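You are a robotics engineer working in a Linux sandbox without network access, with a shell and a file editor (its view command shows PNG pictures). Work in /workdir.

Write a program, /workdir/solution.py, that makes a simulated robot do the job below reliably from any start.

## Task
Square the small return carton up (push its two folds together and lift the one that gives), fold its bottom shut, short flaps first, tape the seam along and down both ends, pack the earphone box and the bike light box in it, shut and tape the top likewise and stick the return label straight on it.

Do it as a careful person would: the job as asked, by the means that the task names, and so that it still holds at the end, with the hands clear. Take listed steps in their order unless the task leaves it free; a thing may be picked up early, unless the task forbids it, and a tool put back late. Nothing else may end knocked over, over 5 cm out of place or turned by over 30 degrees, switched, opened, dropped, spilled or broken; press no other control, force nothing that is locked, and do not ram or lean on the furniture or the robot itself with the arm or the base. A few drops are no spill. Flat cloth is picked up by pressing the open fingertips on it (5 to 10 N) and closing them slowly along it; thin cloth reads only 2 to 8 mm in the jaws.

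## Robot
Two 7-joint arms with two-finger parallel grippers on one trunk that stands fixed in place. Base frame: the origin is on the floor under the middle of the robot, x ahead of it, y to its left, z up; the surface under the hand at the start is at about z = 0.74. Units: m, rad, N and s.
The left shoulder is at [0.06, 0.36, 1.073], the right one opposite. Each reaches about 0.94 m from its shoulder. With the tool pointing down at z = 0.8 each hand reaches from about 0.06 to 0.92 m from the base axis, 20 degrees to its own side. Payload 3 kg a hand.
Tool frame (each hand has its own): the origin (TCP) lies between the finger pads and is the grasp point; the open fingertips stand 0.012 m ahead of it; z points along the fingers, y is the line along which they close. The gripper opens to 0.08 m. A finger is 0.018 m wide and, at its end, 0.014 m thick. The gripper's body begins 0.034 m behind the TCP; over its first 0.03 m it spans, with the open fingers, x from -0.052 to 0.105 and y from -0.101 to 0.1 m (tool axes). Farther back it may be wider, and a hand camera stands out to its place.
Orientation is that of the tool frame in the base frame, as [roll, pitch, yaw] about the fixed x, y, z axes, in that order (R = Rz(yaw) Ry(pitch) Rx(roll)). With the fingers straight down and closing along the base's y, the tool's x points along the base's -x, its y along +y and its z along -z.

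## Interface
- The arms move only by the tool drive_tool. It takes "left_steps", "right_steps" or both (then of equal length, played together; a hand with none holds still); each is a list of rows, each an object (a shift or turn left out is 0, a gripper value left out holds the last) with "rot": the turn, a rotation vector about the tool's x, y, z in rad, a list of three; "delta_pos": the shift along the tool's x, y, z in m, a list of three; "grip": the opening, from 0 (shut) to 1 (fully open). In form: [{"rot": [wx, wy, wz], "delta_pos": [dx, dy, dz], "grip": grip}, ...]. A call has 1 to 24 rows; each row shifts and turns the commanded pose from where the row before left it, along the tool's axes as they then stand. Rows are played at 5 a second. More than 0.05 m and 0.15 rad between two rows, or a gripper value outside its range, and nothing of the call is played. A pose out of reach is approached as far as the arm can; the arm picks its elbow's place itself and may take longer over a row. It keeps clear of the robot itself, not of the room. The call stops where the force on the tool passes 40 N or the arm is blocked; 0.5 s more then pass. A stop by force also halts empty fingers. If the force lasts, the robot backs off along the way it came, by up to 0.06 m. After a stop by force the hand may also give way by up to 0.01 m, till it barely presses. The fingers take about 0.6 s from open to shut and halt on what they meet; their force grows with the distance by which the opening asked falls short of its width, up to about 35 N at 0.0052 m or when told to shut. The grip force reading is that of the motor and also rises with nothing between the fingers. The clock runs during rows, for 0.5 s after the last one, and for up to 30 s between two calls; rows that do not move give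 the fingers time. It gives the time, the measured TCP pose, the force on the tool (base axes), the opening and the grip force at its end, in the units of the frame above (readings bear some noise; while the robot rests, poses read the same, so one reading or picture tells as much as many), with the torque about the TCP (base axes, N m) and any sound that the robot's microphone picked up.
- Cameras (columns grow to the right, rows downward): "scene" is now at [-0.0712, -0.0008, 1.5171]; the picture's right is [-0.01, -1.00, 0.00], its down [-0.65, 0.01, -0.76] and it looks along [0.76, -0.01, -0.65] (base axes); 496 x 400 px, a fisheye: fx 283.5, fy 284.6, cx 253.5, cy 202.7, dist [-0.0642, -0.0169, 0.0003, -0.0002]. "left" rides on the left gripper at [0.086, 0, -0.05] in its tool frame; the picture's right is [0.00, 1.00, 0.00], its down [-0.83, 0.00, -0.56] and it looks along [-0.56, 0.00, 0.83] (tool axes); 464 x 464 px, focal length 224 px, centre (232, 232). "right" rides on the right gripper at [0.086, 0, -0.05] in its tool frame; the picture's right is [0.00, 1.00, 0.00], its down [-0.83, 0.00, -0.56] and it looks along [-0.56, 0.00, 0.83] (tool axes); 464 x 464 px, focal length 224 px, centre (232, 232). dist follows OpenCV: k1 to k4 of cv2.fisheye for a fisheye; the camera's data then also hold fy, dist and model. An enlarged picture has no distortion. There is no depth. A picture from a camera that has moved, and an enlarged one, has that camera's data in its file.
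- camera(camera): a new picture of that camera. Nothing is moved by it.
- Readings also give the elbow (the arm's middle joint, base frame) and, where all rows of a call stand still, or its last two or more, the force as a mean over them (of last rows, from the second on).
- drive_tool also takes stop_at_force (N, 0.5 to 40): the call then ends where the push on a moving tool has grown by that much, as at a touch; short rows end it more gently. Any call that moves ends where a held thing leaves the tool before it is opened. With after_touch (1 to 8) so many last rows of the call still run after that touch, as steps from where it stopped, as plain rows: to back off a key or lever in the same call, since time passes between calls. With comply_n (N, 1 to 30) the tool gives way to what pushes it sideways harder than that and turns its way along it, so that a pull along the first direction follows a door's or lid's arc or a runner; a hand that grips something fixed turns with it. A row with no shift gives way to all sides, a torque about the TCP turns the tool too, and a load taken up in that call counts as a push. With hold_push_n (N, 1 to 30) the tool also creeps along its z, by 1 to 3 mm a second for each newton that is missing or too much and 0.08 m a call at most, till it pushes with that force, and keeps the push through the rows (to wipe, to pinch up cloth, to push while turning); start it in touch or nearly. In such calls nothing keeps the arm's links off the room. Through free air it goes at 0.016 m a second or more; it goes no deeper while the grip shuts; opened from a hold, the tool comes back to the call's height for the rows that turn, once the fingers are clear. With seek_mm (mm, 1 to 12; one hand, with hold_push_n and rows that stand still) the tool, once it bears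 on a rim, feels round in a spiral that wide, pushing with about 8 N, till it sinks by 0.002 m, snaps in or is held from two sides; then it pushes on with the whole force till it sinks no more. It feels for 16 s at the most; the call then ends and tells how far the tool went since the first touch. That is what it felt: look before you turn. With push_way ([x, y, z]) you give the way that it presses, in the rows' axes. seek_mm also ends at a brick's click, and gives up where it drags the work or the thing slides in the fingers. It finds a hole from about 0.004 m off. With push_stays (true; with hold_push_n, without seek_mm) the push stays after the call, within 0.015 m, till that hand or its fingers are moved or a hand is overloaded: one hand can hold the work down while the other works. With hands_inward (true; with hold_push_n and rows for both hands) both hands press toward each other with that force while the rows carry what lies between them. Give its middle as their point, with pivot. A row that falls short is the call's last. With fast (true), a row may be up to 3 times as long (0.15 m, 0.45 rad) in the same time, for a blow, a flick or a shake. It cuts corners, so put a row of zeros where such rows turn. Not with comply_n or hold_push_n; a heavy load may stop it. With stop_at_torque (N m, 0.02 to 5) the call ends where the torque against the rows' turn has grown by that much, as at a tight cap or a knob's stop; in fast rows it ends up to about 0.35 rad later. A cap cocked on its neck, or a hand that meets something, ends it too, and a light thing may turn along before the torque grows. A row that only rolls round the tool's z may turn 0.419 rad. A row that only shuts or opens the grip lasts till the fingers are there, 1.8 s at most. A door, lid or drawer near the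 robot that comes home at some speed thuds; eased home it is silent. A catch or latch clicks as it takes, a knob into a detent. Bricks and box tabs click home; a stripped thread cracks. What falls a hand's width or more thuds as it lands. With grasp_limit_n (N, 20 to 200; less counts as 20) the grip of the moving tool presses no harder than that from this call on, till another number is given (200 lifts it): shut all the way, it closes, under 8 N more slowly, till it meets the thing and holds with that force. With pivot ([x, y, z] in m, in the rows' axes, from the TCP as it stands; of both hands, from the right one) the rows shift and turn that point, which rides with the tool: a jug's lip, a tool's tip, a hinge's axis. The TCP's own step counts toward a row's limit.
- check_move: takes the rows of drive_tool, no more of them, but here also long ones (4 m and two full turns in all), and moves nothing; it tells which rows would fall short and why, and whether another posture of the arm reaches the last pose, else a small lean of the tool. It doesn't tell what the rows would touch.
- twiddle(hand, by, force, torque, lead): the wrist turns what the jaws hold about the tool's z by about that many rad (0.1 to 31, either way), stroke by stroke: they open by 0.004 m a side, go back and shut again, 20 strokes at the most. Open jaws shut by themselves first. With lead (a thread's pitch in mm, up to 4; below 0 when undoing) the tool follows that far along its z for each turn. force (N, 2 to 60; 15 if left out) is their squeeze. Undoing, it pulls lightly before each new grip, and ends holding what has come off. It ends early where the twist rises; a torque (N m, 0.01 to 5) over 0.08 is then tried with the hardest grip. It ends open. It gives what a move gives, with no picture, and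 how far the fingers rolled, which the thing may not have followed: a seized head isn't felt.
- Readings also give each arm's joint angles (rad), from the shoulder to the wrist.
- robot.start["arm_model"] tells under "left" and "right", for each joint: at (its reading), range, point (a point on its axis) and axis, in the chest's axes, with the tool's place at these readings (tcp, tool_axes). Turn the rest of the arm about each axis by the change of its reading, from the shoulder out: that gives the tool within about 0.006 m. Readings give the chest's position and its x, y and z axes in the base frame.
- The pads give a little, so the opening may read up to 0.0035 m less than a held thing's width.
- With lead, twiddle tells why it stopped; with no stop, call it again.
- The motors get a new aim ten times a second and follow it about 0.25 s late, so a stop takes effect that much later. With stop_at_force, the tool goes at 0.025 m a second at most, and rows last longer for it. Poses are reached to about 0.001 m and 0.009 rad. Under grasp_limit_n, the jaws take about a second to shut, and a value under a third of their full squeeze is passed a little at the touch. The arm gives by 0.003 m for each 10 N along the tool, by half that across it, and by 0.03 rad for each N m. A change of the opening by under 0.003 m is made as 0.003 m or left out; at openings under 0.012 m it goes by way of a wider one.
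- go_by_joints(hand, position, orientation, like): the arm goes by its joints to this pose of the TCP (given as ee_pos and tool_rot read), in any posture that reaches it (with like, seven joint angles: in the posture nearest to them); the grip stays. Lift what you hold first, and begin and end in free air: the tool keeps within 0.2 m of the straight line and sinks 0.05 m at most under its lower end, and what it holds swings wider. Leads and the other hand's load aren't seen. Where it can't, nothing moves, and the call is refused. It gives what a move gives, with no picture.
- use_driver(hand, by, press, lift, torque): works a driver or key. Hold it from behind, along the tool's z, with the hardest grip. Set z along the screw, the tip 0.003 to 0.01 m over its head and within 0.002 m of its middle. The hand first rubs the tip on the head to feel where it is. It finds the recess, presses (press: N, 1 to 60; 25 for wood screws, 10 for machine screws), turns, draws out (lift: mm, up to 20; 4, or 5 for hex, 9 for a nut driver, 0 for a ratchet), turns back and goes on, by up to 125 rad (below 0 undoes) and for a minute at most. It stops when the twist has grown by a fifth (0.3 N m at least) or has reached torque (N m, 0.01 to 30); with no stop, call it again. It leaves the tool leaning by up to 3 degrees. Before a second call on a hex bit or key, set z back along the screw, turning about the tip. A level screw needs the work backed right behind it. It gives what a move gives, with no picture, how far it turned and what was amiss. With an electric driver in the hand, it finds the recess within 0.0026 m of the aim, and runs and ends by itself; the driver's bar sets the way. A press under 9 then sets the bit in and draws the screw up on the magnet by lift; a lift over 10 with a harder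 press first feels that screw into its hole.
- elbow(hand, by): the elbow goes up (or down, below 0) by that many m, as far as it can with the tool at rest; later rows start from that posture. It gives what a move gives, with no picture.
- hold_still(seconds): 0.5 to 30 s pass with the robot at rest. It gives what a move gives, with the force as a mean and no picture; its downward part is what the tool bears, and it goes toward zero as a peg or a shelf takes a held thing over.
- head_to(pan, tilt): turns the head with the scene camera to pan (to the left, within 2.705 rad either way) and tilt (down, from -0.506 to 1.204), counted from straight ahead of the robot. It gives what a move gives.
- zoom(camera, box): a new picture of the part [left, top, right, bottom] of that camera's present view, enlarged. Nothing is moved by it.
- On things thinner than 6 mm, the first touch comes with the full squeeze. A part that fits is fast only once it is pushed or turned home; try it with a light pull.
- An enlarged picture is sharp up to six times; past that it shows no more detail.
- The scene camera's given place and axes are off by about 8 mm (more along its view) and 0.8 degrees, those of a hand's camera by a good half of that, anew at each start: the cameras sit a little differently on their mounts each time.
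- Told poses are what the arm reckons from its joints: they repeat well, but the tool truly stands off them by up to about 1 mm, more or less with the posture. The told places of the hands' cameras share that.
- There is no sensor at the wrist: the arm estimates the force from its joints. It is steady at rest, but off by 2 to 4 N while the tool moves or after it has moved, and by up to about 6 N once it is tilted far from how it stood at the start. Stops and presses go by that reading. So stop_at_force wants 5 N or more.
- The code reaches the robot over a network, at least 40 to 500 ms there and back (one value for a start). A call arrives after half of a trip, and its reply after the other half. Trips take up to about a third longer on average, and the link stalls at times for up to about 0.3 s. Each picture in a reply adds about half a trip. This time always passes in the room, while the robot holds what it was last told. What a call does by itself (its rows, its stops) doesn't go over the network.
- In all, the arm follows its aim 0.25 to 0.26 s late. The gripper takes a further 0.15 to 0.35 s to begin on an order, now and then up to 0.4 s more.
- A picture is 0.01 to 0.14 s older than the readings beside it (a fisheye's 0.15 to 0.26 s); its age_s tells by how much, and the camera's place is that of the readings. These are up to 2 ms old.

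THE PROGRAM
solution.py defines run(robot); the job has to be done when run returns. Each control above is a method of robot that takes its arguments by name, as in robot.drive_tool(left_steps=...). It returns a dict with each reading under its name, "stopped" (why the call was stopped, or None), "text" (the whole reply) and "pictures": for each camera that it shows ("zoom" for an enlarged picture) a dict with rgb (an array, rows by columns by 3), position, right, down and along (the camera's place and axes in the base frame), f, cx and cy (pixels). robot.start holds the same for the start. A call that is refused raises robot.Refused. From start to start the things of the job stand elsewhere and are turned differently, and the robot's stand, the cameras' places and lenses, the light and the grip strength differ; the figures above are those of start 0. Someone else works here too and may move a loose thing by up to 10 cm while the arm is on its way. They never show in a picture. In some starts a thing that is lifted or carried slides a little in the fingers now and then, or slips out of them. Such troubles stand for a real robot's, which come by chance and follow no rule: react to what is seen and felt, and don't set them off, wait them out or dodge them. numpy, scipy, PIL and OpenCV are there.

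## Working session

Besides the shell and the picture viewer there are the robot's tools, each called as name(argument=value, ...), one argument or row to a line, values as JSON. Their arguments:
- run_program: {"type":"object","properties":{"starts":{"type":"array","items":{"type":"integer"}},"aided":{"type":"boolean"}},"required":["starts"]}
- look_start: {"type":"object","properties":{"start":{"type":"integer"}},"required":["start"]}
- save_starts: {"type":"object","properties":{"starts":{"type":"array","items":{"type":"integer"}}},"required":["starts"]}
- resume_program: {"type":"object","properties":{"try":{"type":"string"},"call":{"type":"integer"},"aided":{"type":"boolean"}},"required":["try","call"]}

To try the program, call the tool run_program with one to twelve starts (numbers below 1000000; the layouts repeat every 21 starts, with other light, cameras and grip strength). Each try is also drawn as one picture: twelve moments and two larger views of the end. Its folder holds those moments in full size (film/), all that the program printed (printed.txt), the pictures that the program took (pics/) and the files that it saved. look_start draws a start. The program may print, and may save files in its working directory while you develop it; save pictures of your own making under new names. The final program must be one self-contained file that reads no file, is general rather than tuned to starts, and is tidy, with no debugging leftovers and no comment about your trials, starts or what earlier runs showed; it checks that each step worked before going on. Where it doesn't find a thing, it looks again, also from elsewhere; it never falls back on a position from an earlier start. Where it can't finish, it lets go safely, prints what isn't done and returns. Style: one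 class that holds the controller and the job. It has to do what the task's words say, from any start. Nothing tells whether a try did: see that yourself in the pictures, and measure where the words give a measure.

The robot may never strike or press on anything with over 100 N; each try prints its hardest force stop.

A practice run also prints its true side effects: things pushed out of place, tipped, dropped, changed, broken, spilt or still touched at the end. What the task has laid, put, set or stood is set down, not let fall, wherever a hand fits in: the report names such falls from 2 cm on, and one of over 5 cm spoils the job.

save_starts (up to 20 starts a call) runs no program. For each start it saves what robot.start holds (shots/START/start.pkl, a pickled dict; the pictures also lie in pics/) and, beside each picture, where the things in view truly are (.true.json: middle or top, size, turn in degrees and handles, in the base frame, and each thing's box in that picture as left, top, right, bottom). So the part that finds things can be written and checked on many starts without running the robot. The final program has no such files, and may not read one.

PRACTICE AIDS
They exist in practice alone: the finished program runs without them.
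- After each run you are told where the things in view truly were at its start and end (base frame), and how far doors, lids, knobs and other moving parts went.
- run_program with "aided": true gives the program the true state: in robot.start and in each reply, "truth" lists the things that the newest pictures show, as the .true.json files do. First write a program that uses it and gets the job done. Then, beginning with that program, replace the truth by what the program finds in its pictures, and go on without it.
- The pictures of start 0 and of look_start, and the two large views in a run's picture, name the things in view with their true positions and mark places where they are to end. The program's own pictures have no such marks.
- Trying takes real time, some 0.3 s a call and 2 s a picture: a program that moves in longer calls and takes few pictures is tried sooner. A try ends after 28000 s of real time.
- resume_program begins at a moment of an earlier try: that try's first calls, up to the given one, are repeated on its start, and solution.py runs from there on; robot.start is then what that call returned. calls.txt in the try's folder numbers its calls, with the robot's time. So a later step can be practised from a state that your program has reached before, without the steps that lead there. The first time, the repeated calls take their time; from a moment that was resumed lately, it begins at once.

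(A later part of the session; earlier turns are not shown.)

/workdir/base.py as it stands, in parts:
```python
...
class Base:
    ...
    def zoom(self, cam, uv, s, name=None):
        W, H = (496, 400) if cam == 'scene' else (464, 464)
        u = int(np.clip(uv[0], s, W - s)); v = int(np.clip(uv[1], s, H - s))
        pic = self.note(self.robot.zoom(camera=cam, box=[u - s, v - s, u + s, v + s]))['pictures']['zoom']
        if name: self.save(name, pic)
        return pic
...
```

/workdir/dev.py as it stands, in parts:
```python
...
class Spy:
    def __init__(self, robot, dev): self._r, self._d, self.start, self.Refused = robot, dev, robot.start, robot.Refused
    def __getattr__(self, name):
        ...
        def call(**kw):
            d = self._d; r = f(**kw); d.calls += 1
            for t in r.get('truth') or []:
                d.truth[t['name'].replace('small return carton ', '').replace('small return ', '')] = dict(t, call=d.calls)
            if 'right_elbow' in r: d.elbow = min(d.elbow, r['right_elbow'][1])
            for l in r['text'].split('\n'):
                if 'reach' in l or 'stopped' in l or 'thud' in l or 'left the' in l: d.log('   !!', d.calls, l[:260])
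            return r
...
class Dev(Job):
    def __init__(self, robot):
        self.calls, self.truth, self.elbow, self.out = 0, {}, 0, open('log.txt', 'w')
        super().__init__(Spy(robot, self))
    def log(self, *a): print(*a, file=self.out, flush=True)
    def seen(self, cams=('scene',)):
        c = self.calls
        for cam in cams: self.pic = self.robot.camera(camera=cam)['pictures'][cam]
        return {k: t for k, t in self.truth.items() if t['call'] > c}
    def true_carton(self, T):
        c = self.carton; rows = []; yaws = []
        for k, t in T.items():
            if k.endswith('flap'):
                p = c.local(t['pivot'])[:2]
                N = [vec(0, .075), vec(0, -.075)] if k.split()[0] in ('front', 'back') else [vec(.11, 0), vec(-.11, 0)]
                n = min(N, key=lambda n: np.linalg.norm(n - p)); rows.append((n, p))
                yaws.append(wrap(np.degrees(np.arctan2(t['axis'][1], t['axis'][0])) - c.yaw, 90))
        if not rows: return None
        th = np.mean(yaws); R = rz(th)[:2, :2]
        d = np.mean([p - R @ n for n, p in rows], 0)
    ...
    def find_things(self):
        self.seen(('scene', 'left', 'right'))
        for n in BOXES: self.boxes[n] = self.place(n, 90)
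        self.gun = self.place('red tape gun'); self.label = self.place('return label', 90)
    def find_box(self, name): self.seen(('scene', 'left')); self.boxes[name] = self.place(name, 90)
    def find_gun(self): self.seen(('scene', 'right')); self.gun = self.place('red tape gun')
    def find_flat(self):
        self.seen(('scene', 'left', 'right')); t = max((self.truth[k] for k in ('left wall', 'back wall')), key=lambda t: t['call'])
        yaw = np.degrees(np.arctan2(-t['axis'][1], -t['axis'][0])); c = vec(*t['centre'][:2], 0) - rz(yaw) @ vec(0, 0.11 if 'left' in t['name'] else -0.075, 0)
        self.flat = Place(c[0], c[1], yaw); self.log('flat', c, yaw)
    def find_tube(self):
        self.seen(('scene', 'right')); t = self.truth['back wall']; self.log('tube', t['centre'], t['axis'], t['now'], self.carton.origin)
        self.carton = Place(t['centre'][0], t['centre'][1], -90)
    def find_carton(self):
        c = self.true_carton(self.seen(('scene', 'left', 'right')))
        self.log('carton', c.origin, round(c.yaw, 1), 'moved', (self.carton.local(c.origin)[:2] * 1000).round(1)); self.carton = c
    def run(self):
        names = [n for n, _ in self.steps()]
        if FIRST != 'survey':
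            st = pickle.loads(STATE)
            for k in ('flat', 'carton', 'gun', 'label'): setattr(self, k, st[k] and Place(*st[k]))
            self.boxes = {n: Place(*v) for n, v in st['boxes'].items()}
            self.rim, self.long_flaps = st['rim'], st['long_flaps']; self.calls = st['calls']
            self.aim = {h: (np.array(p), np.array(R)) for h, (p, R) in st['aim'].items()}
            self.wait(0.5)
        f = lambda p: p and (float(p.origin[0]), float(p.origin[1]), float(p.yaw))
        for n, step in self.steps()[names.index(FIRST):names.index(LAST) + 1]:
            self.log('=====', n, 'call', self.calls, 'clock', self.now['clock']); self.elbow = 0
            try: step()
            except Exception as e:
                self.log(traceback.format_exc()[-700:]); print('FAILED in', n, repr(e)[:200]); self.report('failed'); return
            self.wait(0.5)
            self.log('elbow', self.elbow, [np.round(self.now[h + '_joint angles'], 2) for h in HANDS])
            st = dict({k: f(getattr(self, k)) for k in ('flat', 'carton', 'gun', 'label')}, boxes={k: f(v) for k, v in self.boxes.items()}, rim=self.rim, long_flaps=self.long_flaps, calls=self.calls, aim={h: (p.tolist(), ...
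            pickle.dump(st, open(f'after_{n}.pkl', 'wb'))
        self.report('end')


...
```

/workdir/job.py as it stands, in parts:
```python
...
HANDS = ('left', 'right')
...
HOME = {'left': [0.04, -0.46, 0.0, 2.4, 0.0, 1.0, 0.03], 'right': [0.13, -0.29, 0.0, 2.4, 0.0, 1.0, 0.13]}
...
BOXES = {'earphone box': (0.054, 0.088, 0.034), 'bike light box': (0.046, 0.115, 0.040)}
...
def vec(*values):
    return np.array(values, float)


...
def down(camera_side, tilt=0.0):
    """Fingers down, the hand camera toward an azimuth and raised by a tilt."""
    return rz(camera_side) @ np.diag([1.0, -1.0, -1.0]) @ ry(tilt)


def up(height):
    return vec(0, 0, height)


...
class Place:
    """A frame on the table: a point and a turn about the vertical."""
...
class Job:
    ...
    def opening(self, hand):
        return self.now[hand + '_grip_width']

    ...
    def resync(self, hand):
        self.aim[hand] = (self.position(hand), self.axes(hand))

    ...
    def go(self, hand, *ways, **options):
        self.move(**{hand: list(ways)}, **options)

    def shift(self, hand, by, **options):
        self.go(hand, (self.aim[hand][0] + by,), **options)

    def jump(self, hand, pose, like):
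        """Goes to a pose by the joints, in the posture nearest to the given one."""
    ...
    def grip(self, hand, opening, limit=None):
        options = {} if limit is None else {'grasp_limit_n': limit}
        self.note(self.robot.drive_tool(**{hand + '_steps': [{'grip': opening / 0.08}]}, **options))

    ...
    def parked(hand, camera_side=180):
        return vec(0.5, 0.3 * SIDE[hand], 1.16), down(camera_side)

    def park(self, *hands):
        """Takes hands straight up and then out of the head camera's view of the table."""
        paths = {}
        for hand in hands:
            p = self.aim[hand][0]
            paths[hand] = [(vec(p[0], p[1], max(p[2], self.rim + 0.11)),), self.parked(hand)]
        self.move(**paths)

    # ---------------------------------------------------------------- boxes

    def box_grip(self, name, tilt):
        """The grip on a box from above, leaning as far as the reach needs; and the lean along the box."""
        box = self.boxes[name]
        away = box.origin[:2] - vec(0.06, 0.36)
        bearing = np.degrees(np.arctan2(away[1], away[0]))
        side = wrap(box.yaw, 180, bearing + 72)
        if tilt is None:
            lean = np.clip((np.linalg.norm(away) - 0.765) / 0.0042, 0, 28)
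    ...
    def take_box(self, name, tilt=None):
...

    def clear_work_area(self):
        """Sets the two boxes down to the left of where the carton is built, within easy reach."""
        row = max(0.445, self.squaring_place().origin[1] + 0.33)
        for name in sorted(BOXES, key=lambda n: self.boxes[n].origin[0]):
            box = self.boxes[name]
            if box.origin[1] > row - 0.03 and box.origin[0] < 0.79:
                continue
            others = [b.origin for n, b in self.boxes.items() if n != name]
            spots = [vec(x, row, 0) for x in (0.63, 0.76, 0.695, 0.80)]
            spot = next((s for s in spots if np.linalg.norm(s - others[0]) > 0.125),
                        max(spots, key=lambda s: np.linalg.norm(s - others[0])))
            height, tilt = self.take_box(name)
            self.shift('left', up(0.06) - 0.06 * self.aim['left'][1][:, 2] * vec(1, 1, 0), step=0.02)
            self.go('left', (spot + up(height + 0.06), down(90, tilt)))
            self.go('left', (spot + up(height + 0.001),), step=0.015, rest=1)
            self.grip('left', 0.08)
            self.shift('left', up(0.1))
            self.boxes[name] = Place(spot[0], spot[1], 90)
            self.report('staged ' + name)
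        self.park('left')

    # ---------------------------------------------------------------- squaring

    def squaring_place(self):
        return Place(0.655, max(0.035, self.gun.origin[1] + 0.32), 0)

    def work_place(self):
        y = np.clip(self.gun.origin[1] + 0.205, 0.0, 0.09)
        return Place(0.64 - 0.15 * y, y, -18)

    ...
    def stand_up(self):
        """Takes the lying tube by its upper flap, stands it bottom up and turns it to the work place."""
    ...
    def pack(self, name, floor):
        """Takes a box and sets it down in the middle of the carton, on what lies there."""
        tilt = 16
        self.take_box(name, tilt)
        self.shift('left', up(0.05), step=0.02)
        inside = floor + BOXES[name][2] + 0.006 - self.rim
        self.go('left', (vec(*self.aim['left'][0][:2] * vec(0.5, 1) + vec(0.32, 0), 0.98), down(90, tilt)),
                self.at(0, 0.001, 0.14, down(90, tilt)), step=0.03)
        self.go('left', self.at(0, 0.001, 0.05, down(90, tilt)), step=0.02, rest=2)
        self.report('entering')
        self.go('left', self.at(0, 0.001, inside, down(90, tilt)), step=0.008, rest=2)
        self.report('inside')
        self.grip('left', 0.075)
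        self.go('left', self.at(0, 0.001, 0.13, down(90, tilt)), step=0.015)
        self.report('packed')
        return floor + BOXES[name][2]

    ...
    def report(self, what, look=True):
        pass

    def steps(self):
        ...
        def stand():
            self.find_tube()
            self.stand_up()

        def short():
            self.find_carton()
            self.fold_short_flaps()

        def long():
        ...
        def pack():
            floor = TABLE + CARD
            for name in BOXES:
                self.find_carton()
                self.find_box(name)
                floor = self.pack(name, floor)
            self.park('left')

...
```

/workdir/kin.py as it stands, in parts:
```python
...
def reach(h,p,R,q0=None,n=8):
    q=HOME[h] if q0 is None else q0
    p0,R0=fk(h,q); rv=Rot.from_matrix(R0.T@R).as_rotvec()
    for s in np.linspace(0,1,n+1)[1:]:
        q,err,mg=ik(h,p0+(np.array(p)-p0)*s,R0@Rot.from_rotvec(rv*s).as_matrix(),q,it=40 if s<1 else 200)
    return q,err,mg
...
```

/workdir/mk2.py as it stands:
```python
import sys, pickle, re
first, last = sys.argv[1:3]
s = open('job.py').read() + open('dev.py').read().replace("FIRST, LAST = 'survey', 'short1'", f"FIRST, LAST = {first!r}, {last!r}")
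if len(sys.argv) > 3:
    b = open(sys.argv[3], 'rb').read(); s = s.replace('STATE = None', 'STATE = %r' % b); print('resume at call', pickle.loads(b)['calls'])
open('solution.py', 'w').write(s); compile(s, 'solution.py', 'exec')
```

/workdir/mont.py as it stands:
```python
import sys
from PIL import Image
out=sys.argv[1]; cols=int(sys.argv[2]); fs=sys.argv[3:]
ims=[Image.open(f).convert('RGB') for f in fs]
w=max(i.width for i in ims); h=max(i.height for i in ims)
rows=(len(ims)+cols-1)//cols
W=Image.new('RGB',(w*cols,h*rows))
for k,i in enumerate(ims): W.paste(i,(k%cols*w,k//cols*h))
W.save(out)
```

```bash
cd /workdir && sed -n 325,345p job.py && ls runs/041_start3 runs/041_start3/pics && cat runs/041_start3/log.txt && cat shots/3/pics/000_scene.true.json | head -c 6000
```

```text
        if abs(self.opening('right') - CARD) > 0.0025:
            raise Trouble('the flap is not between the fingers')
        y = max(0.06, goal.origin[1] + 0.02)
        path = [held(start[0] + (0.6 - start[0]) * a / 90, start[1] + (y - start[1]) * a / 90, a, 0,
                     np.interp(a, [0, 10, 30, 90], [0, 0.01, 0.025, 0.02])) for a in range(0, 91, 10)]
        turn = goal.yaw - 90
        path += [held(0.6 + (goal.origin[0] - 0.6) * k, y + (goal.origin[1] - y) * k, 90, turn * k, 0.02)
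                 for k in np.linspace(0.1, 1, 10)]
        self.go('right', *path, step=0.02, turn=0.1, rest=1)
        self.report('carried')
        self.go('right', held(*goal.origin[:2], 90, turn, 0.0), step=0.005, rest=2)
        self.grip('right', 0.04)
        self.shift('right', up(0.06), step=0.02)
        self.carton, self.rim, self.long_flaps = goal, RIM_UPSIDE_DOWN, 0.0
        self.park('right')

    # ---------------------------------------------------------------- folding

    def at(self, x, y, z, axes, opening=None):
        """A pose given along the seam, across it and above the hinges of the long flaps."""
        return self.carton.pose(vec(x, y, self.rim + z), axes, opening)
runs/041_start3:
calls.txt
film
film.png
log.txt
pics
printed.txt
solution.py

runs/041_start3/pics:
000_left.json
000_left.png
000_right.json
000_right.png
000_scene.json
000_scene.png
002_scene.json
002_scene.png
003_left.json
003_left.png
004_right.json
004_right.png
005_scene.json
005_scene.png
===== survey call 0 clock 0.0
Traceback (most recent call last):
  File "solution.py", line 730, in run
    try: step()
         ~~~~^^
  File "solution.py", line 594, in survey
    self.find_things()
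    ~~~~~~~~~~~~~~~~^^
  File "solution.py", line 705, in find_things
    self.gun = self.place('red tape gun'); self.label = self.place('return label', 90)
               ~~~~~~~~~~^^^^^^^^^^^^^^^^
  File "solution.py", line 701, in place
    t = self.truth[name]; return Place(t['centre'][0], t['centre'][1], t['yaw'] + turn)
        ~~~~~~~~~~^^^^^^
KeyError: 'red tape gun'

[2 #4] failed: l e[-0.1 -0.2 -0.5] F[1. 0. 0.] w80.0 r e[-0.5  0.4 -0.3] F[-0.  2.  0.] w80.0 |  in[0.653, 0.105, 0.818]
{"time_s": 0.0, "things": [{"name": "earphone box", "centre": [0.612, 0.407, 0.757], "size": [0.054, 0.088, 0.034], "yaw": 27.0, "tilt": 0, "foot_top_z": [0.74, 0.774], "box": [145, 235, 171, 259]}, {"name": "small return carton inside", "top": [0.653, 0.105, 0.818], "size": [0.208, 0.138], "yaw": -90.0}, {"name": "bike light box", "centre": [0.892, 0.083, 0.76], "size": [0.046, 0.115, 0.04], "yaw": -93.0, "tilt": 0, "foot_top_z": [0.74, 0.78], "box": [240, 190, 254, 214]}, {"name": "return label", "centre": [0.738, -0.425, 0.815], "size": [0.066, 0.1, 0.0], "yaw": -90.0, "tilt": 0, "foot_top_z": [0.814, 0.816], "box": [361, 209, 381, 226]}, {"name": "red tape gun", "centre": [0.719, -0.262, 0.769], "size": [0.307, 0.125, 0.058], "yaw": 0.0, "tilt": 0, "foot_top_z": [0.74, 0.798], "handles": [[0.625, -0.279, 0.769]], "box": [313, 204, 347, 262]}, {"name": "small return carton back bottom flap", "centre": [0.609, -0.045, 0.751], "handles": [[0.579, -0.081, 0.751]], "moves": "turns", "axis": [0.0, -1.0, 0.0], "pivot": [0.647, -0.045, 0.751], "now": 0.0, "shut_open": [90.0, 0.0], "box": [247, 245, 308, 263]}, {"name": "small return carton back wall", "centre": [0.695, -0.045, 0.751], "moves": "turns", "axis": [-1.0, 0.0, 0.0], "pivot": [0.695, -0.155, 0.749], "now": 178.0, "shut_open":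 [90.0, 0.0], "box": [247, 226, 307, 247]}, {"name": "small return carton left bottom flap", "centre": [0.613, 0.14, 0.748], "handles": [[0.583, 0.116, 0.749]], "moves": "turns", "axis": [0.0, -1.0, 0.03], "pivot": [0.651, 0.14, 0.748], "now": 0.0, "shut_open": [90.0, 0.0], "box": [206, 244, 247, 261]}, {"name": "small return carton back top flap", "centre": [0.781, -0.045, 0.751], "handles": [[0.811, -0.045, 0.751]], "moves": "turns", "axis": [0.0, 1.0, 0.0], "pivot": [0.743, -0.045, 0.751], "now": 0.0, "shut_open": [90.0, 0.0], "box": [249, 215, 303, 228]}, {"name": "small return carton front bottom flap", "centre": [0.609, 0.105, 0.742], "handles": [[0.579, 0.141, 0.742]], "moves": "turns", "axis": [0.0, 1.0, 0.0], "pivot": [0.647, 0.105, 0.742], "now": 0.0, "shut_open": [90.0, 0.0], "box": [206, 247, 265, 263]}, {"name": "label feeder", "centre": [0.771, -0.425, 0.777], "size": [0.12, 0.118, 0.075], "yaw": -90.0, "tilt": 0, "foot_top_z": [0.74, 0.815], "box": [349, 203, 384, 235]}, {"name": "small return carton left wall", "centre": [0.695, 0.14, 0.748], "moves": "turns", "axis": [-1.0, 0.0, 0.0], "pivot": [0.695, 0.065, 0.749], "now": 2.0, "shut_open": [90.0, 0.0], "box": [208, 228, 248, 244]}, {"name": "small return carton left top flap", "centre": [0.777, 0.14, 0.748], "handles": [[0.807, 0.14, 0.748]], "moves": "turns", "axis": [0.0, 1.0, -0.03], "pivot": [0.739, 0.14, 0.748], "now": 0.0, "shut_open": [90.0, 0.0], "box": [212, 215, 249, 228]}, {"name": "small return carton front top flap", "centre": [0.781, 0.105, 0.742], "handles": [[0.811, 0.105, 0.742]], "moves": "turns", "axis": [0.0, -1.0, 0.0], "pivot": [0.743, 0.105, 0.742], "now": 0.0, "shut_open": [90.0, 0.0]}]}
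```

```bash
cd /workdir && python3 - <<'E'
s=open('dev.py').read()
s=s.replace("""        super().__init__(Spy(robot, self))
""","""        super().__init__(Spy(robot, self))
        for t in robot.start.get('truth') or []: self.truth[t['name'].replace('small return carton ', '').replace('small return ', '')] = dict(t, call=0)
""")
s=s.replace("""        return {k: t for k, t in self.truth.items() if t['call'] > c}
""","""        return {k: t for k, t in self.truth.items() if t['call'] > c}
    def hunt(self, ok, cams=('scene', 'left', 'right')):
        c = self.calls
        for cam in cams + ('z1', 'z2', 'z3'):
            if cam[0] == 'z': self.robot.zoom(camera='scene', box={'z1': [170, 130, 340, 290], 'z2': [100, 150, 260, 290], 'z3': [280, 160, 420, 290]}[cam])
            else: self.robot.camera(camera=cam)
            T = {k: t for k, t in self.truth.items() if t['call'] > c}
            if ok(T): return T
        self.log('   (not listed)', sorted(T))
        return T
""")
s=s.replace("self.seen(('scene', 'left', 'right'))\n        for n in BOXES","self.log(sorted(self.hunt(lambda T: all(k in T for k in list(BOXES) + ['red tape gun']))))\n        for n in BOXES")
s=s.replace("self.seen(('scene', 'left')); self.boxes[name]","self.hunt(lambda T: name in T); self.boxes[name]")
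s=s.replace("self.seen(('scene', 'right')); self.gun =","self.hunt(lambda T: 'red tape gun' in T); self.gun =")
s=s.replace("self.seen(('scene', 'left', 'right')); t = max(","self.hunt(lambda T: 'left wall' in T or 'back wall' in T); t = max(")
s=s.replace("self.seen(('scene', 'right')); t = self.truth['back wall']","self.hunt(lambda T: 'back wall' in T); t = self.truth['back wall']")
s=s.replace("c = self.true_carton(self.seen(('scene', 'left', 'right')))","c = self.true_carton(self.hunt(lambda T: sum(k.endswith('flap') for k in T) >= 2)) or self.carton")
s=s.replace("self.rim, self.long_flaps = st['rim']","self.truth = dict(st['truth'], **self.truth)\n            self.rim, self.long_flaps = st['rim']")
s=s.replace("rim=self.rim, long_flaps","truth={k: dict(t, call=0) for k, t in self.truth.items() if 'carton' not in t['name']}, rim=self.rim, long_flaps")
open('dev.py','w').write(s)
E
python3 mk2.py survey tape2
```

```text
(no output)
```

run_program(
  starts=[3,4],
  aided=true,
)

```text
start 3: the program ran to its end; ended at 30 s after 22 calls; force stops 0; side effects: none; picture: runs/042_start3/film.png
truly, at the start (base frame, m): earphone box middle [0.612, 0.407, 0.757], turned 27.0 degrees; small return carton inside top [0.653, 0.105, 0.818], turned -90.0 degrees; bike light box middle [0.892, 0.083, 0.76], turned -93.0 degrees; return label middle [0.738, -0.425, 0.815], turned -90.0 degrees; red tape gun middle [0.719, -0.262, 0.769], turned 0.0 degrees; small return carton back bottom flap middle [0.609, -0.045, 0.751], turned to 0.0 degrees (shut 90.0, open 0.0); small return carton back wall middle [0.695, -0.045, 0.751], turned to 178.0 degrees (shut 90.0, open 0.0); small return carton left bottom flap middle [0.613, 0.14, 0.748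], turned to 0.0 degrees (shut 90.0, open 0.0); small return carton back top flap middle [0.781, -0.045, 0.751], turned to 0.0 degrees (shut 90.0, open 0.0); small return carton front bottom flap middle [0.609, 0.105, 0.742], turned to 0.0 degrees (shut 90.0, open 0.0); label feeder middle [0.771, -0.425, 0.777], turned -90.0 degrees; small return carton left wall middle [0.695, 0.14, 0.748], turned to 2.0 degrees (shut 90.0, open 0.0); small return carton left top flap middle [0.777, 0.14, 0.748], turned to 0.0 degrees (shut 90.0, open 0.0); small return carton front top flap middle [0.781, 0.105, 0.742], turned to 0.0 degrees (shut 90.0, open 0.0)
truly, at the end (base frame, m): earphone box middle [0.63, 0.445, 0.757], turned 0.0 degrees; small return carton inside top [0.653, 0.105, 0.819], turned -90.0 degrees; bike light box middle [0.871, 0.083, 0.766], turned -99.0 degrees; return label middle [0.738, -0.425, 0.815], turned -90.0 degrees; small return carton front top flap middle [0.781, 0.105, 0.742], turned to -0.0 degrees (shut 90.0, open 0.0); small return carton left top flap middle [0.777, 0.14, 0.748], turned to 0.4 degrees (shut 90.0, open 0.0); small return carton back top flap middle [0.781, -0.045, 0.751], turned to 0.0 degrees (shut 90.0, open 0.0); small return carton left wall middle [0.695, 0.14, 0.748], turned to 2.0 degrees (shut 90.0, open 0.0); small return carton back wall middle [0.695, -0.045, 0.751], turned to 178.0 degrees (shut 90.0, open 0.0); carton leaflet middle [1.099, 0.02, 0.873], turned -90.0 degrees; small return carton left bottom flap middle [0.612, 0.14, 0.748], turned to 0.0 degrees (shut 90.0, open 0.0); small return carton front bottom flap middle [0.609, 0.105, 0.742], turned to 0.0 degrees (shut 90.0, open 0.0); small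 return carton back bottom flap middle [0.609, -0.045, 0.751], turned to 0.0 degrees (shut 90.0, open 0.0); small return carton right bottom flap middle [0.613, -0.08, 0.744], turned to 0.1 degrees (shut 90.0, open 0.0); red tape gun middle [0.719, -0.262, 0.769], turned 0.0 degrees
truly, parts that move: small return carton back bottom flap turns from 90 (shut) to 0 (open) degrees: 0 at the start, 0 to 0 on the way, 0 at the end; small return carton back wall turns from 90 (shut) to 0 (open) degrees: 178 at the start, 178 to 178 on the way, 178 at the end; small return carton left bottom flap turns from 90 (shut) to 0 (open) degrees: 0 at the start, 0 to 0 on the way, 0 at the end; small return carton back top flap turns from 90 (shut) to 0 (open) degrees: 0 at the start, 0 to 0 on the way, 0 at the end; small return carton front bottom flap turns from 90 (shut) to 0 (open) degrees: 0 at the start, 0 to 0 on the way, 0 at the end; small return carton left wall turns from 90 (shut) to 0 (open) degrees: 2 at the start, 2 to 2 on the way, 2 at the end; small return carton left top flap turns from 90 (shut) to 0 (open) degrees: 0 at the start, 0 to 0.4 on the way, 0.4 at the end; small return carton front top flap turns from 90 (shut) to 0 (open) degrees: 0 at the start, 0 to 0 on the way, -0 at the end
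FAILED in prepare Trouble('stopped in row 4 (left hand): the held thing left the tool; the commanded pose is now the measured one')

start 4: the program ran to its end; ended at 13 s after 13 calls; force stops 0; side effects: none; picture: runs/042_start4/film.png
truly, at the start (base frame, m): small return carton middle [0.655, 0.216, 0.742], turned -69.0 degrees; earphone box middle [0.607, 0.414, 0.757], turned -32.0 degrees; small return carton inside top [0.615, 0.2, 0.818], turned -69.0 degrees; bike light box middle [0.798, 0.469, 0.76], turned -116.0 degrees; return label middle [0.718, -0.36, 0.815], turned -64.0 degrees; small return carton back bottom flap middle [0.629, 0.045, 0.751], turned to 0.0 degrees (shut 90.0, open 0.0); small return carton right bottom flap middle [0.646, 0.013, 0.744], turned to -0.0 degrees (shut 90.0, open 0.0); small return carton back wall middle [0.709, 0.076, 0.751], turned to 178.0 degrees (shut 90.0, open 0.0); red tape gun middle [0.738, -0.129, 0.769], turned -5.0 degrees; small return carton front bottom flap middle [0.574, 0.184, 0.742], turned to 0.0 degrees (shut 90.0, open 0.0); small return carton left bottom flap middle [0.565, 0.218, 0.748], turned to 0.0 degrees (shut 90.0, open 0.0); small return carton left wall middle [0.642, 0.248, 0.748], turned to 2.0 degrees (shut 90.0, open 0.0); small return carton back top flap middle [0.79, 0.108, 0.751], turned to 0.0 degrees (shut 90.0, open 0.0); label feeder middle [0.748, -0.346, 0.777], turned -64.0 degrees; small return carton left top flap middle [0.719, 0.278, 0.748], turned to 0.0 degrees (shut 90.0, open 0.0)
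truly, at the end (base frame, m): earphone box middle [0.608, 0.414, 0.757], turned -31.0 degrees; small return carton inside top [0.615, 0.2, 0.818], turned -69.0 degrees; bike light box middle [0.798, 0.469, 0.76], turned -116.0 degrees; return label middle [0.718, -0.36, 0.815], turned -64.0 degrees; small return carton left wall middle [0.642, 0.248, 0.748], turned to 2.0 degrees (shut 90.0, open 0.0); small return carton left top flap middle [0.719, 0.278, 0.748], turned to 0.0 degrees (shut 90.0, open 0.0); small return carton left bottom flap middle [0.565, 0.218, 0.748], turned to 0.0 degrees (shut 90.0, open 0.0); small return carton front top flap middle [0.735, 0.247, 0.742], turned to 0.0 degrees (shut 90.0, open 0.0); small return carton front bottom flap middle [0.574, 0.184, 0.742], turned to 0.0 degrees (shut 90.0, open 0.0); small return carton back wall middle [0.709, 0.076, 0.751], turned to 178.0 degrees (shut 90.0, open 0.0); small return carton back top flap middle [0.79, 0.108, 0.751], turned to 0.0 degrees (shut 90.0, open 0.0); small return carton back bottom flap middle [0.629, 0.045, 0.751], turned to 0.0 degrees (shut 90.0, open 0.0); small return carton right bottom flap middle [0.646, 0.013, 0.744], turned to -0.0 degrees (shut 90.0, open 0.0)
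truly, parts that move: small return carton back bottom flap turns from 90 (shut) to 0 (open) degrees: 0 at the start, 0 to 0 on the way, 0 at the end; small return carton right bottom flap turns from 90 (shut) to 0 (open) degrees: -0 at the start, -0 to -0 on the way, -0 at the end; small return carton back wall turns from 90 (shut) to 0 (open) degrees: 178 at the start, 178 to 178 on the way, 178 at the end; small return carton front bottom flap turns from 90 (shut) to 0 (open) degrees: 0 at the start, 0 to 0 on the way, 0 at the end; small return carton left bottom flap turns from 90 (shut) to 0 (open) degrees: 0 at the start, 0 to 0 on the way, 0 at the end; small return carton left wall turns from 90 (shut) to 0 (open) degrees: 2 at the start, 2 to 2 on the way, 2 at the end; small return carton back top flap turns from 90 (shut) to 0 (open) degrees: 0 at the start, 0 to 0 on the way, 0 at the end; small return carton left top flap turns from 90 (shut) to 0 (open) degrees: 0 at the start, 0 to 0 on the way, 0 at the end
FAILED in prepare Trouble('stopped in row 3 (left hand): the held thing left the tool; the commanded pose is now the measured one')
```

```bash
cd /workdir && cat runs/042_start3/log.txt runs/042_start4/log.txt; cat runs/042_start4/calls.txt | cut -c1-300; python3 mont.py tmp/m.png 4 runs/042_start3/film/*
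```

```text
===== survey call 0 clock 0.0
   (not listed) ['bike light box', 'carton', 'earphone box', 'inside', 'return label']
['bike light box', 'carton', 'earphone box', 'inside', 'return label']
elbow -0.365 [array([ 0.08, -0.37,  0.05,  2.23,  0.02,  1.28,  0.12]), array([ 0.13, -0.36,  0.  ,  2.22,  0.  ,  1.28,  0.14])]
===== prepare call 8 clock 4.1
[19 #16] staged earphone box: l e[-0.8  0.2  0.1] F[-0.  1. -1.] w80.0 r e[-0.1  0.8 -0.2] F[0. 1. 1.] w80.0 |  in[0.653, 0.105, 0.818][([0.63, 0.445, 0.757], 0.0, 0), ([0.892, 0.083, 0.76], -93.0, 0)]
   !! 19 left hand out of reach, approached as far as the arm can: row 7 (row 7: the arm is stretched; short by 0.004 m and 0.0 rad)
   !! 21 stopped in row 4 (left hand): the held thing left the tool; the commanded pose is now the measured one
ine 228, in clear_work_area
    self.shift('left', up(0.06) - 0.06 * self.aim['left'][1][:, 2] * vec(1, 1, 0), step=0.02)
    ~~~~~~~~~~^^^^^^^^^^^^^^^^^^^^^^^^^^^^^^^^^^^^^^^^^^^^^^^^^^^^^^^^^^^^^^^^^^^^^^^^^^^^^^^
  File "solution.py", line 162, in shift
    self.go(hand, (self.aim[hand][0] + by,), **options)
    ~~~~~~~^^^^^^^^^^^^^^^^^^^^^^^^^^^^^^^^^^^^^^^^^^^^
  File "solution.py", line 159, in go
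    self.move(**{hand: list(ways)}, **options)
    ~~~~~~~~~^^^^^^^^^^^^^^^^^^^^^^^^^^^^^^^^^
  File "solution.py", line 151, in move
    raise Trouble(reply['stopped'])
<run_path>.Trouble: stopped in row 4 (left hand): the held thing left the tool; the commanded pose is now the measured one

[30 #21] failed: l e[0. 0. 0.] F[-1.  1. -1.] w38.2 r e[-0.3  0.6 -0.1] F[2. 1. 0.] w80.0 |  in[0.653, 0.105, 0.819]
===== survey call 0 clock 0.0
   (not listed) ['bike light box', 'carton', 'earphone box', 'front bottom flap', 'inside', 'left bottom flap', 'left wall', 'return label']
['bike light box', 'carton', 'earphone box', 'front bottom flap', 'inside', 'left bottom flap', 'left wall', 'return label']
elbow -0.3851 [array([ 0.07, -0.36,  0.06,  2.22,  0.02,  1.28,  0.12]), array([ 0.32, -0.37, -0.16,  2.23, -0.06,  1.28,  0.19])]
===== prepare call 8 clock 3.8
   !! 12 stopped in row 3 (left hand): the held thing left the tool; the commanded pose is now the measured one
ine 228, in clear_work_area
    self.shift('left', up(0.06) - 0.06 * self.aim['left'][1][:, 2] * vec(1, 1, 0), step=0.02)
    ~~~~~~~~~~^^^^^^^^^^^^^^^^^^^^^^^^^^^^^^^^^^^^^^^^^^^^^^^^^^^^^^^^^^^^^^^^^^^^^^^^^^^^^^^
  File "solution.py", line 162, in shift
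    self.go(hand, (self.aim[hand][0] + by,), **options)
    ~~~~~~~^^^^^^^^^^^^^^^^^^^^^^^^^^^^^^^^^^^^^^^^^^^^
  File "solution.py", line 159, in go
    self.move(**{hand: list(ways)}, **options)
    ~~~~~~~~~^^^^^^^^^^^^^^^^^^^^^^^^^^^^^^^^^
  File "solution.py", line 151, in move
    raise Trouble(reply['stopped'])
<run_path>.Trouble: stopped in row 3 (left hand): the held thing left the tool; the commanded pose is now the measured one

[13 #12] failed: l e[0. 0. 0.] F[-1.  1. -1.] w42.9 r e[-0.2  0.3 -0.3] F[ 1. -2. -3.] w80.1 |  in[0.615, 0.2, 0.818]
1 2.2 s drive_tool
2 2.2 s camera
3 2.3 s camera
4 2.4 s camera
5 2.5 s zoom
6 2.6 s zoom
7 2.6 s zoom
8 3.8 s hold_still
9 7.5 s drive_tool
10 9.5 s drive_tool
11 11.4 s drive_tool
12 12.6 s drive_tool
13 12.7 s camera
```

View /workdir/runs/042_start3/film.png

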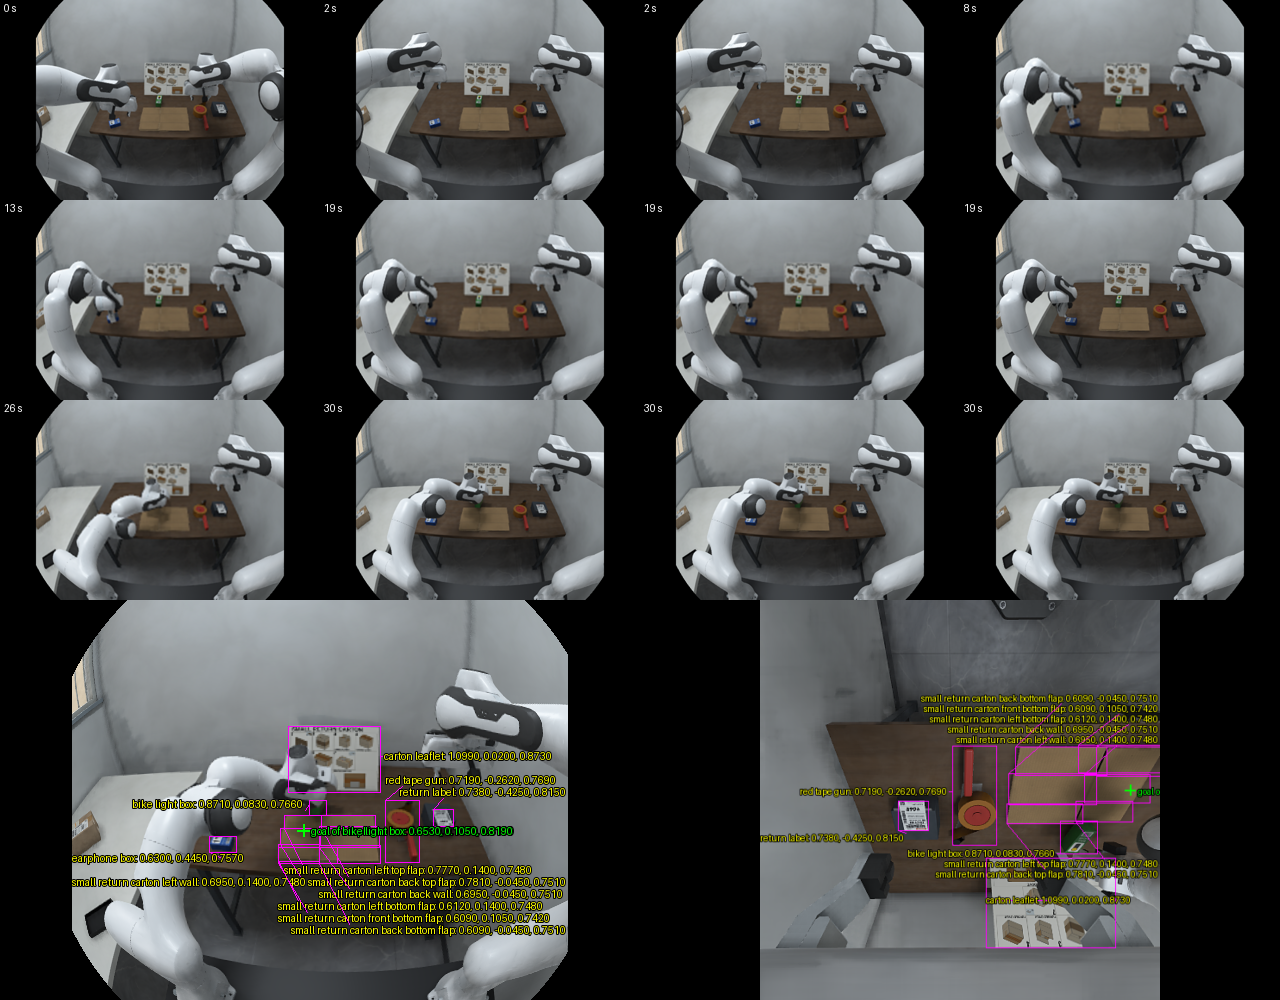

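```bash
cd /workdir && python3 - <<'E'
s=open('dev.py').read()
s=s.replace("""            if 'right_elbow' in r:""","""            print('###', d.calls, name, {k: (v if not k.endswith('steps') else len(v)) for k, v in kw.items()}, '\\n', r['text'][:1500], file=d.text, flush=True)
            if 'right_elbow' in r:""")
s=s.replace("open('log.txt', 'w')","open('log.txt', 'w'); self.text = open('text.txt', 'w')")
open('dev.py','w').write(s)
E
python3 mk2.py survey prepare
```

```text
(no output)
```

run_program(
  starts=[4],
  aided=true,
)

```text
start 4: the program ran to its end; ended at 49 s after 36 calls; force stops 0; side effects: none; picture: runs/043_start4/film.png
truly, at the start (base frame, m): small return carton middle [0.655, 0.216, 0.742], turned -69.0 degrees; earphone box middle [0.607, 0.414, 0.757], turned -32.0 degrees; small return carton inside top [0.615, 0.2, 0.818], turned -69.0 degrees; bike light box middle [0.798, 0.469, 0.76], turned -116.0 degrees; return label middle [0.718, -0.36, 0.815], turned -64.0 degrees; small return carton back bottom flap middle [0.629, 0.045, 0.751], turned to 0.0 degrees (shut 90.0, open 0.0); small return carton right bottom flap middle [0.646, 0.013, 0.744], turned to -0.0 degrees (shut 90.0, open 0.0); small return carton back wall middle [0.709, 0.076, 0.751], turned to 178.0 degrees (shut 90.0, open 0.0); red tape gun middle [0.738, -0.129, 0.769], turned -5.0 degrees; small return carton front bottom flap middle [0.574, 0.184, 0.742], turned to 0.0 degrees (shut 90.0, open 0.0); small return carton left bottom flap middle [0.565, 0.218, 0.748], turned to 0.0 degrees (shut 90.0, open 0.0); small return carton left wall middle [0.642, 0.248, 0.748], turned to 2.0 degrees (shut 90.0, open 0.0); small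 return carton back top flap middle [0.79, 0.108, 0.751], turned to 0.0 degrees (shut 90.0, open 0.0); label feeder middle [0.748, -0.346, 0.777], turned -64.0 degrees; small return carton left top flap middle [0.719, 0.278, 0.748], turned to 0.0 degrees (shut 90.0, open 0.0)
truly, at the end (base frame, m): earphone box middle [0.63, 0.522, 0.757], turned 0.0 degrees; small return carton inside top [0.618, 0.263, 0.818], turned -90.0 degrees; bike light box middle [0.76, 0.521, 0.76], turned 180.0 degrees; return label middle [0.718, -0.36, 0.815], turned -64.0 degrees; small return carton left wall middle [0.66, 0.298, 0.748], turned to 2.0 degrees (shut 90.0, open 0.0); small return carton right wall middle [0.66, 0.078, 0.744], turned to 2.0 degrees (shut 90.0, open 0.0); small return carton back wall middle [0.66, 0.113, 0.751], turned to 178.0 degrees (shut 90.0, open 0.0); small return carton left bottom flap middle [0.578, 0.298, 0.748], turned to -0.0 degrees (shut 90.0, open 0.0); small return carton right bottom flap middle [0.577, 0.078, 0.744], turned to -0.0 degrees (shut 90.0, open 0.0); small return carton left top flap middle [0.743, 0.298, 0.748], turned to 0.0 degrees (shut 90.0, open 0.0); small return carton right top flap middle [0.742, 0.078, 0.744], turned to -0.0 degrees (shut 90.0, open 0.0); small return carton back bottom flap middle [0.574, 0.113, 0.751], turned to -0.0 degrees (shut 90.0, open 0.0); small return carton front bottom flap middle [0.574, 0.263, 0.742], turned to 0.0 degrees (shut 90.0, open 0.0); small return carton back top flap middle [0.746, 0.113, 0.751], turned to 0.0 degrees (shut 90.0, open 0.0); small return carton front top flap middle [0.747, 0.263, 0.742], turned to 0.0 degrees (shut 90.0, open 0.0); red tape gun middle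 [0.738, -0.129, 0.769], turned -5.0 degrees
truly, parts that move: small return carton back bottom flap turns from 90 (shut) to 0 (open) degrees: 0 at the start, 0 to 0 on the way, -0 at the end; small return carton right bottom flap turns from 90 (shut) to 0 (open) degrees: -0 at the start, -0 to -0 on the way, -0 at the end; small return carton back wall turns from 90 (shut) to 0 (open) degrees: 178 at the start, 178 to 178 on the way, 178 at the end; small return carton front bottom flap turns from 90 (shut) to 0 (open) degrees: 0 at the start, 0 to 0 on the way, 0 at the end; small return carton left bottom flap turns from 90 (shut) to 0 (open) degrees: 0 at the start, 0 to 0 on the way, -0 at the end; small return carton left wall turns from 90 (shut) to 0 (open) degrees: 2 at the start, 2 to 2 on the way, 2 at the end; small return carton back top flap turns from 90 (shut) to 0 (open) degrees: 0 at the start, 0 to 0 on the way, 0 at the end; small return carton left top flap turns from 90 (shut) to 0 (open) degrees: 0 at the start, 0 to 0 on the way, 0 at the end
```

```bash
cd /workdir && cat runs/043_start4/log.txt; sed -n '/^### 11 /,/^### 13 /p' runs/043_start4/text.txt | cut -c1-400; sed -n '/^### 2 /,/^### 3 /p' runs/043_start4/text.txt | cut -c1-600
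```

```text
===== survey call 0 clock 0.0
   (not listed) ['bike light box', 'carton', 'earphone box', 'front bottom flap', 'inside', 'left bottom flap', 'left wall', 'return label']
['bike light box', 'carton', 'earphone box', 'front bottom flap', 'inside', 'left bottom flap', 'left wall', 'return label']
elbow -0.3851 [array([ 0.07, -0.36,  0.06,  2.22,  0.02,  1.28,  0.12]), array([ 0.32, -0.37, -0.16,  2.23, -0.06,  1.28,  0.19])]
===== prepare call 8 clock 3.8
[18 #16] staged earphone box: l e[-0.4 -0.3 -0.6] F[ 1.  0. -0.] w80.1 r e[ 0.   0.3 -0.3] F[ 4. -2. -0.] w80.1 |  in[0.615, 0.2, 0.818][([0.63, 0.522, 0.757], 0.0, 0), ([0.798, 0.469, 0.76], -116.0, 0)]
[32 #25] staged bike light box: l e[-0.1 -0.9 -0.3] F[-0.  0. -2.] w80.1 r e[ 0.   0.2 -0.3] F[ 2. -0. -0.] w80.1 |  in[0.615, 0.2, 0.818][([0.63, 0.522, 0.757], 0.0, 0), ([0.76, 0.521, 0.76], 180.0, 0)]
flat [0.6827 0.1458 0.    ] 21.695109460796886
[43 #31] pressing: l e[ 0.1 -0.2  4.6] F[-3.  0. 10.] w0.0 r e[1.2 0.3 7.4] F[-0. -3. 10.] w0.0 |  in[0.616, 0.2, 0.818]
elbow -0.3852 [array([ 0.05,  0.53,  0.03,  2.04, -0.02,  0.57, -1.48]), array([ 0.56,  0.89,  0.07,  1.38, -0.08,  0.88, -0.91])]
[49 #35] end: l e[-0.3 -0.4 -0.6] F[ 1.  1. -0.] w0.0 r e[0.5 0.3 0.6] F[ 1. -2. -0.] w0.0 |  in[0.618, 0.263, 0.818]
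### 11 drive_tool {'left_steps': 1, 'grasp_limit_n': 20} 
 clock: 11.2
left_ee_pos: [0.6067, 0.4133, 0.7661]
left_tool_rot: [3.14, 0.0, 1.014]
left_ft_force: [-0.6, -0.9, 0.3]
left_mean force: [0.2, -0.53, -1.21]
left_torque: [-0.19, -0.25, -0.1]
left_grip_width: 0.053
left_finger_force: 21.1
left_joint angles: [-0.061, 0.562, -0.031, 2.187, 0.049, 0.391, -2.26]
left_elbow: [0.298, 0.377, 1.2956]
right_ee_pos: [0.4999, -0.2999, 1.1597]
right_tool_rot: [3.141, 0.0, 3.14]
right_ft_force: [2.4, -0.9, -0.5]
right_mean force: [2.33, -0.91, -0.5]
right_torque: [0.06, 0.3, 0.02]
right_grip_width: 0.0801
right_finger_force: 0.1
right_joint angles: [0.323, -0.372, -0.162, 2.227, -0.061, 1.281, 0.19]
right_elbow: [0.027, -0.3851, 1.3967]
left joints allow a turn about the tool's z of: [2.094, -5.061]
chest position: [0.0, -0.0, 1.0731]
chest axes: [[1.0, 0.0, 0.0], [0.0, 1.0, 0.0], [0.0, 0.0, 1.0]]
head pan, tilt: [0.166, 0.922]
### 12 drive_tool {'left_steps': 3} 
 clock: 12.5
left_ee_pos: [0.6065, 0.4138, 0.8265]
left_tool_rot: [3.14, 0.0, 1.014]
left_ft_force: [-0.2, 0.5, -1.2]
left_torque: [-0.05, -0.16, -0.35]
left_grip_width: 0.053
left_finger_force: 21.0
left_joint angles: [-0.028, 0.415, -0.065, 2.222, 0.059, 0.506, -2.267]
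left_elbow: [0.2618, 0.3709, 1.3291]
right_ee_pos: [0.4997, -0.2999, 1.1598]
right_tool_rot: [3.141, 0.0, 3.14]
right_ft_force: [1.1, -2.7, -1.9]
right_torque: [0.25, 0.22, 0.15]
right_grip_width: 0.0801
right_finger_force: 0.2
right_joint angles: [0.323, -0.372, -0.162, 2.227, -0.061, 1.281, 0.19]
right_elbow: [0.027, -0.3851, 1.3967]
left joints allow a turn about the tool's z of: [2.094, -5.061]
chest position: [-0.0001, -0.0001, 1.0731]
chest axes: [[1.0, 0.0, 0.0001], [0.0, 1.0, 0.0001], [-0.0001, -0.0001, 1.0]]
head pan, tilt: [0.166, 0.922]
### 13 drive_tool {'left_steps': 4} 
### 2 camera {'camera': 'scene'} 
 taken
### 3 camera {'camera': 'left'} 
```

```bash
cd /workdir
python3 - <<'E'
s=open('job.py').read()
s=s.replace('''    # ---------------------------------------------------------------- boxes
''','''    def let_go(self):
        """Opens the hands, draws them back along their fingers and parks them."""
        for hand in HANDS:
            self.resync(hand)
            p, axes = self.aim[hand]
            if np.linalg.norm(p - self.parked(hand)[0]) < 0.01:
                continue
            self.grip(hand, min(0.08, self.opening(hand) + 0.03))
            back = p - 0.06 * axes[:, 2]
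            self.go(hand, (back,), (vec(back[0], back[1], max(back[2], 1.04)),), step=0.025)
            self.jump(hand, self.parked(hand), HOME[hand])

    def persist(self, action, *args, tries=4):
        """Does something; after a mishap it lets go and begins again."""
        for _ in range(tries - 1):
            try:
                return action(*args)
            except Trouble as trouble:
                print('once more, because:', trouble)
                self.let_go()
        return action(*args)

    # ---------------------------------------------------------------- boxes
''')
a=s.index('    def clear_work_area(self):'); b=s.index('    # ---------------------------------------------------------------- squaring')
s=s[:a]+'''    def set_aside(self, name):
        """Sets a box down to the left of where the carton is built, within easy reach."""
        self.find_box(name)
        row = max(0.445, self.squaring_place().origin[1] + 0.33)
        box = self.boxes[name]
        if box.origin[1] > row - 0.03 and box.origin[0] < 0.79:
            return
        other = next(b.origin for n, b in self.boxes.items() if n != name)
        spots = [vec(x, row, 0) for x in (0.63, 0.76, 0.695, 0.80)]
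        spot = next((s for s in spots if np.linalg.norm(s - other) > 0.125),
                    max(spots, key=lambda s: np.linalg.norm(s - other)))
        height, tilt = self.take_box(name)
        self.shift('left', up(0.02), step=0.01)
        self.shift('left', up(0.03) - 0.04 * self.aim['left'][1][:, 2] * vec(1, 1, 0), step=0.02)
        self.go('left', (spot + up(height + 0.05), down(90, tilt)))
        self.go('left', (spot + up(height + 0.001),), step=0.015, rest=1)
        self.grip('left', 0.08)
        self.shift('left', up(0.1))
        self.boxes[name] = Place(spot[0], spot[1], 90)
        self.park('left')
        self.report('staged ' + name)

    def clear_work_area(self):
        for name in sorted(BOXES, key=lambda n: self.boxes[n].origin[0]):
            self.persist(self.set_aside, name)

'''+s[b:]
s=s.replace('''            self.find_tube()
            self.stand_up()
''','''            self.find_tube()
            self.stand_up()
''')
s=s.replace('''                self.find_carton()
                self.find_box(name)
                floor = self.pack(name, floor)''','''                floor = self.persist(self.pack, name, floor)''')
s=s.replace('''        tilt = 16
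        self.take_box(name, tilt)''','''        tilt = 16
        self.find_carton()
        self.find_box(name)
        self.take_box(name, tilt)''')
open('job.py','w').write(s)
E
python3 mk2.py survey tape2
```

```text
(no output)
```

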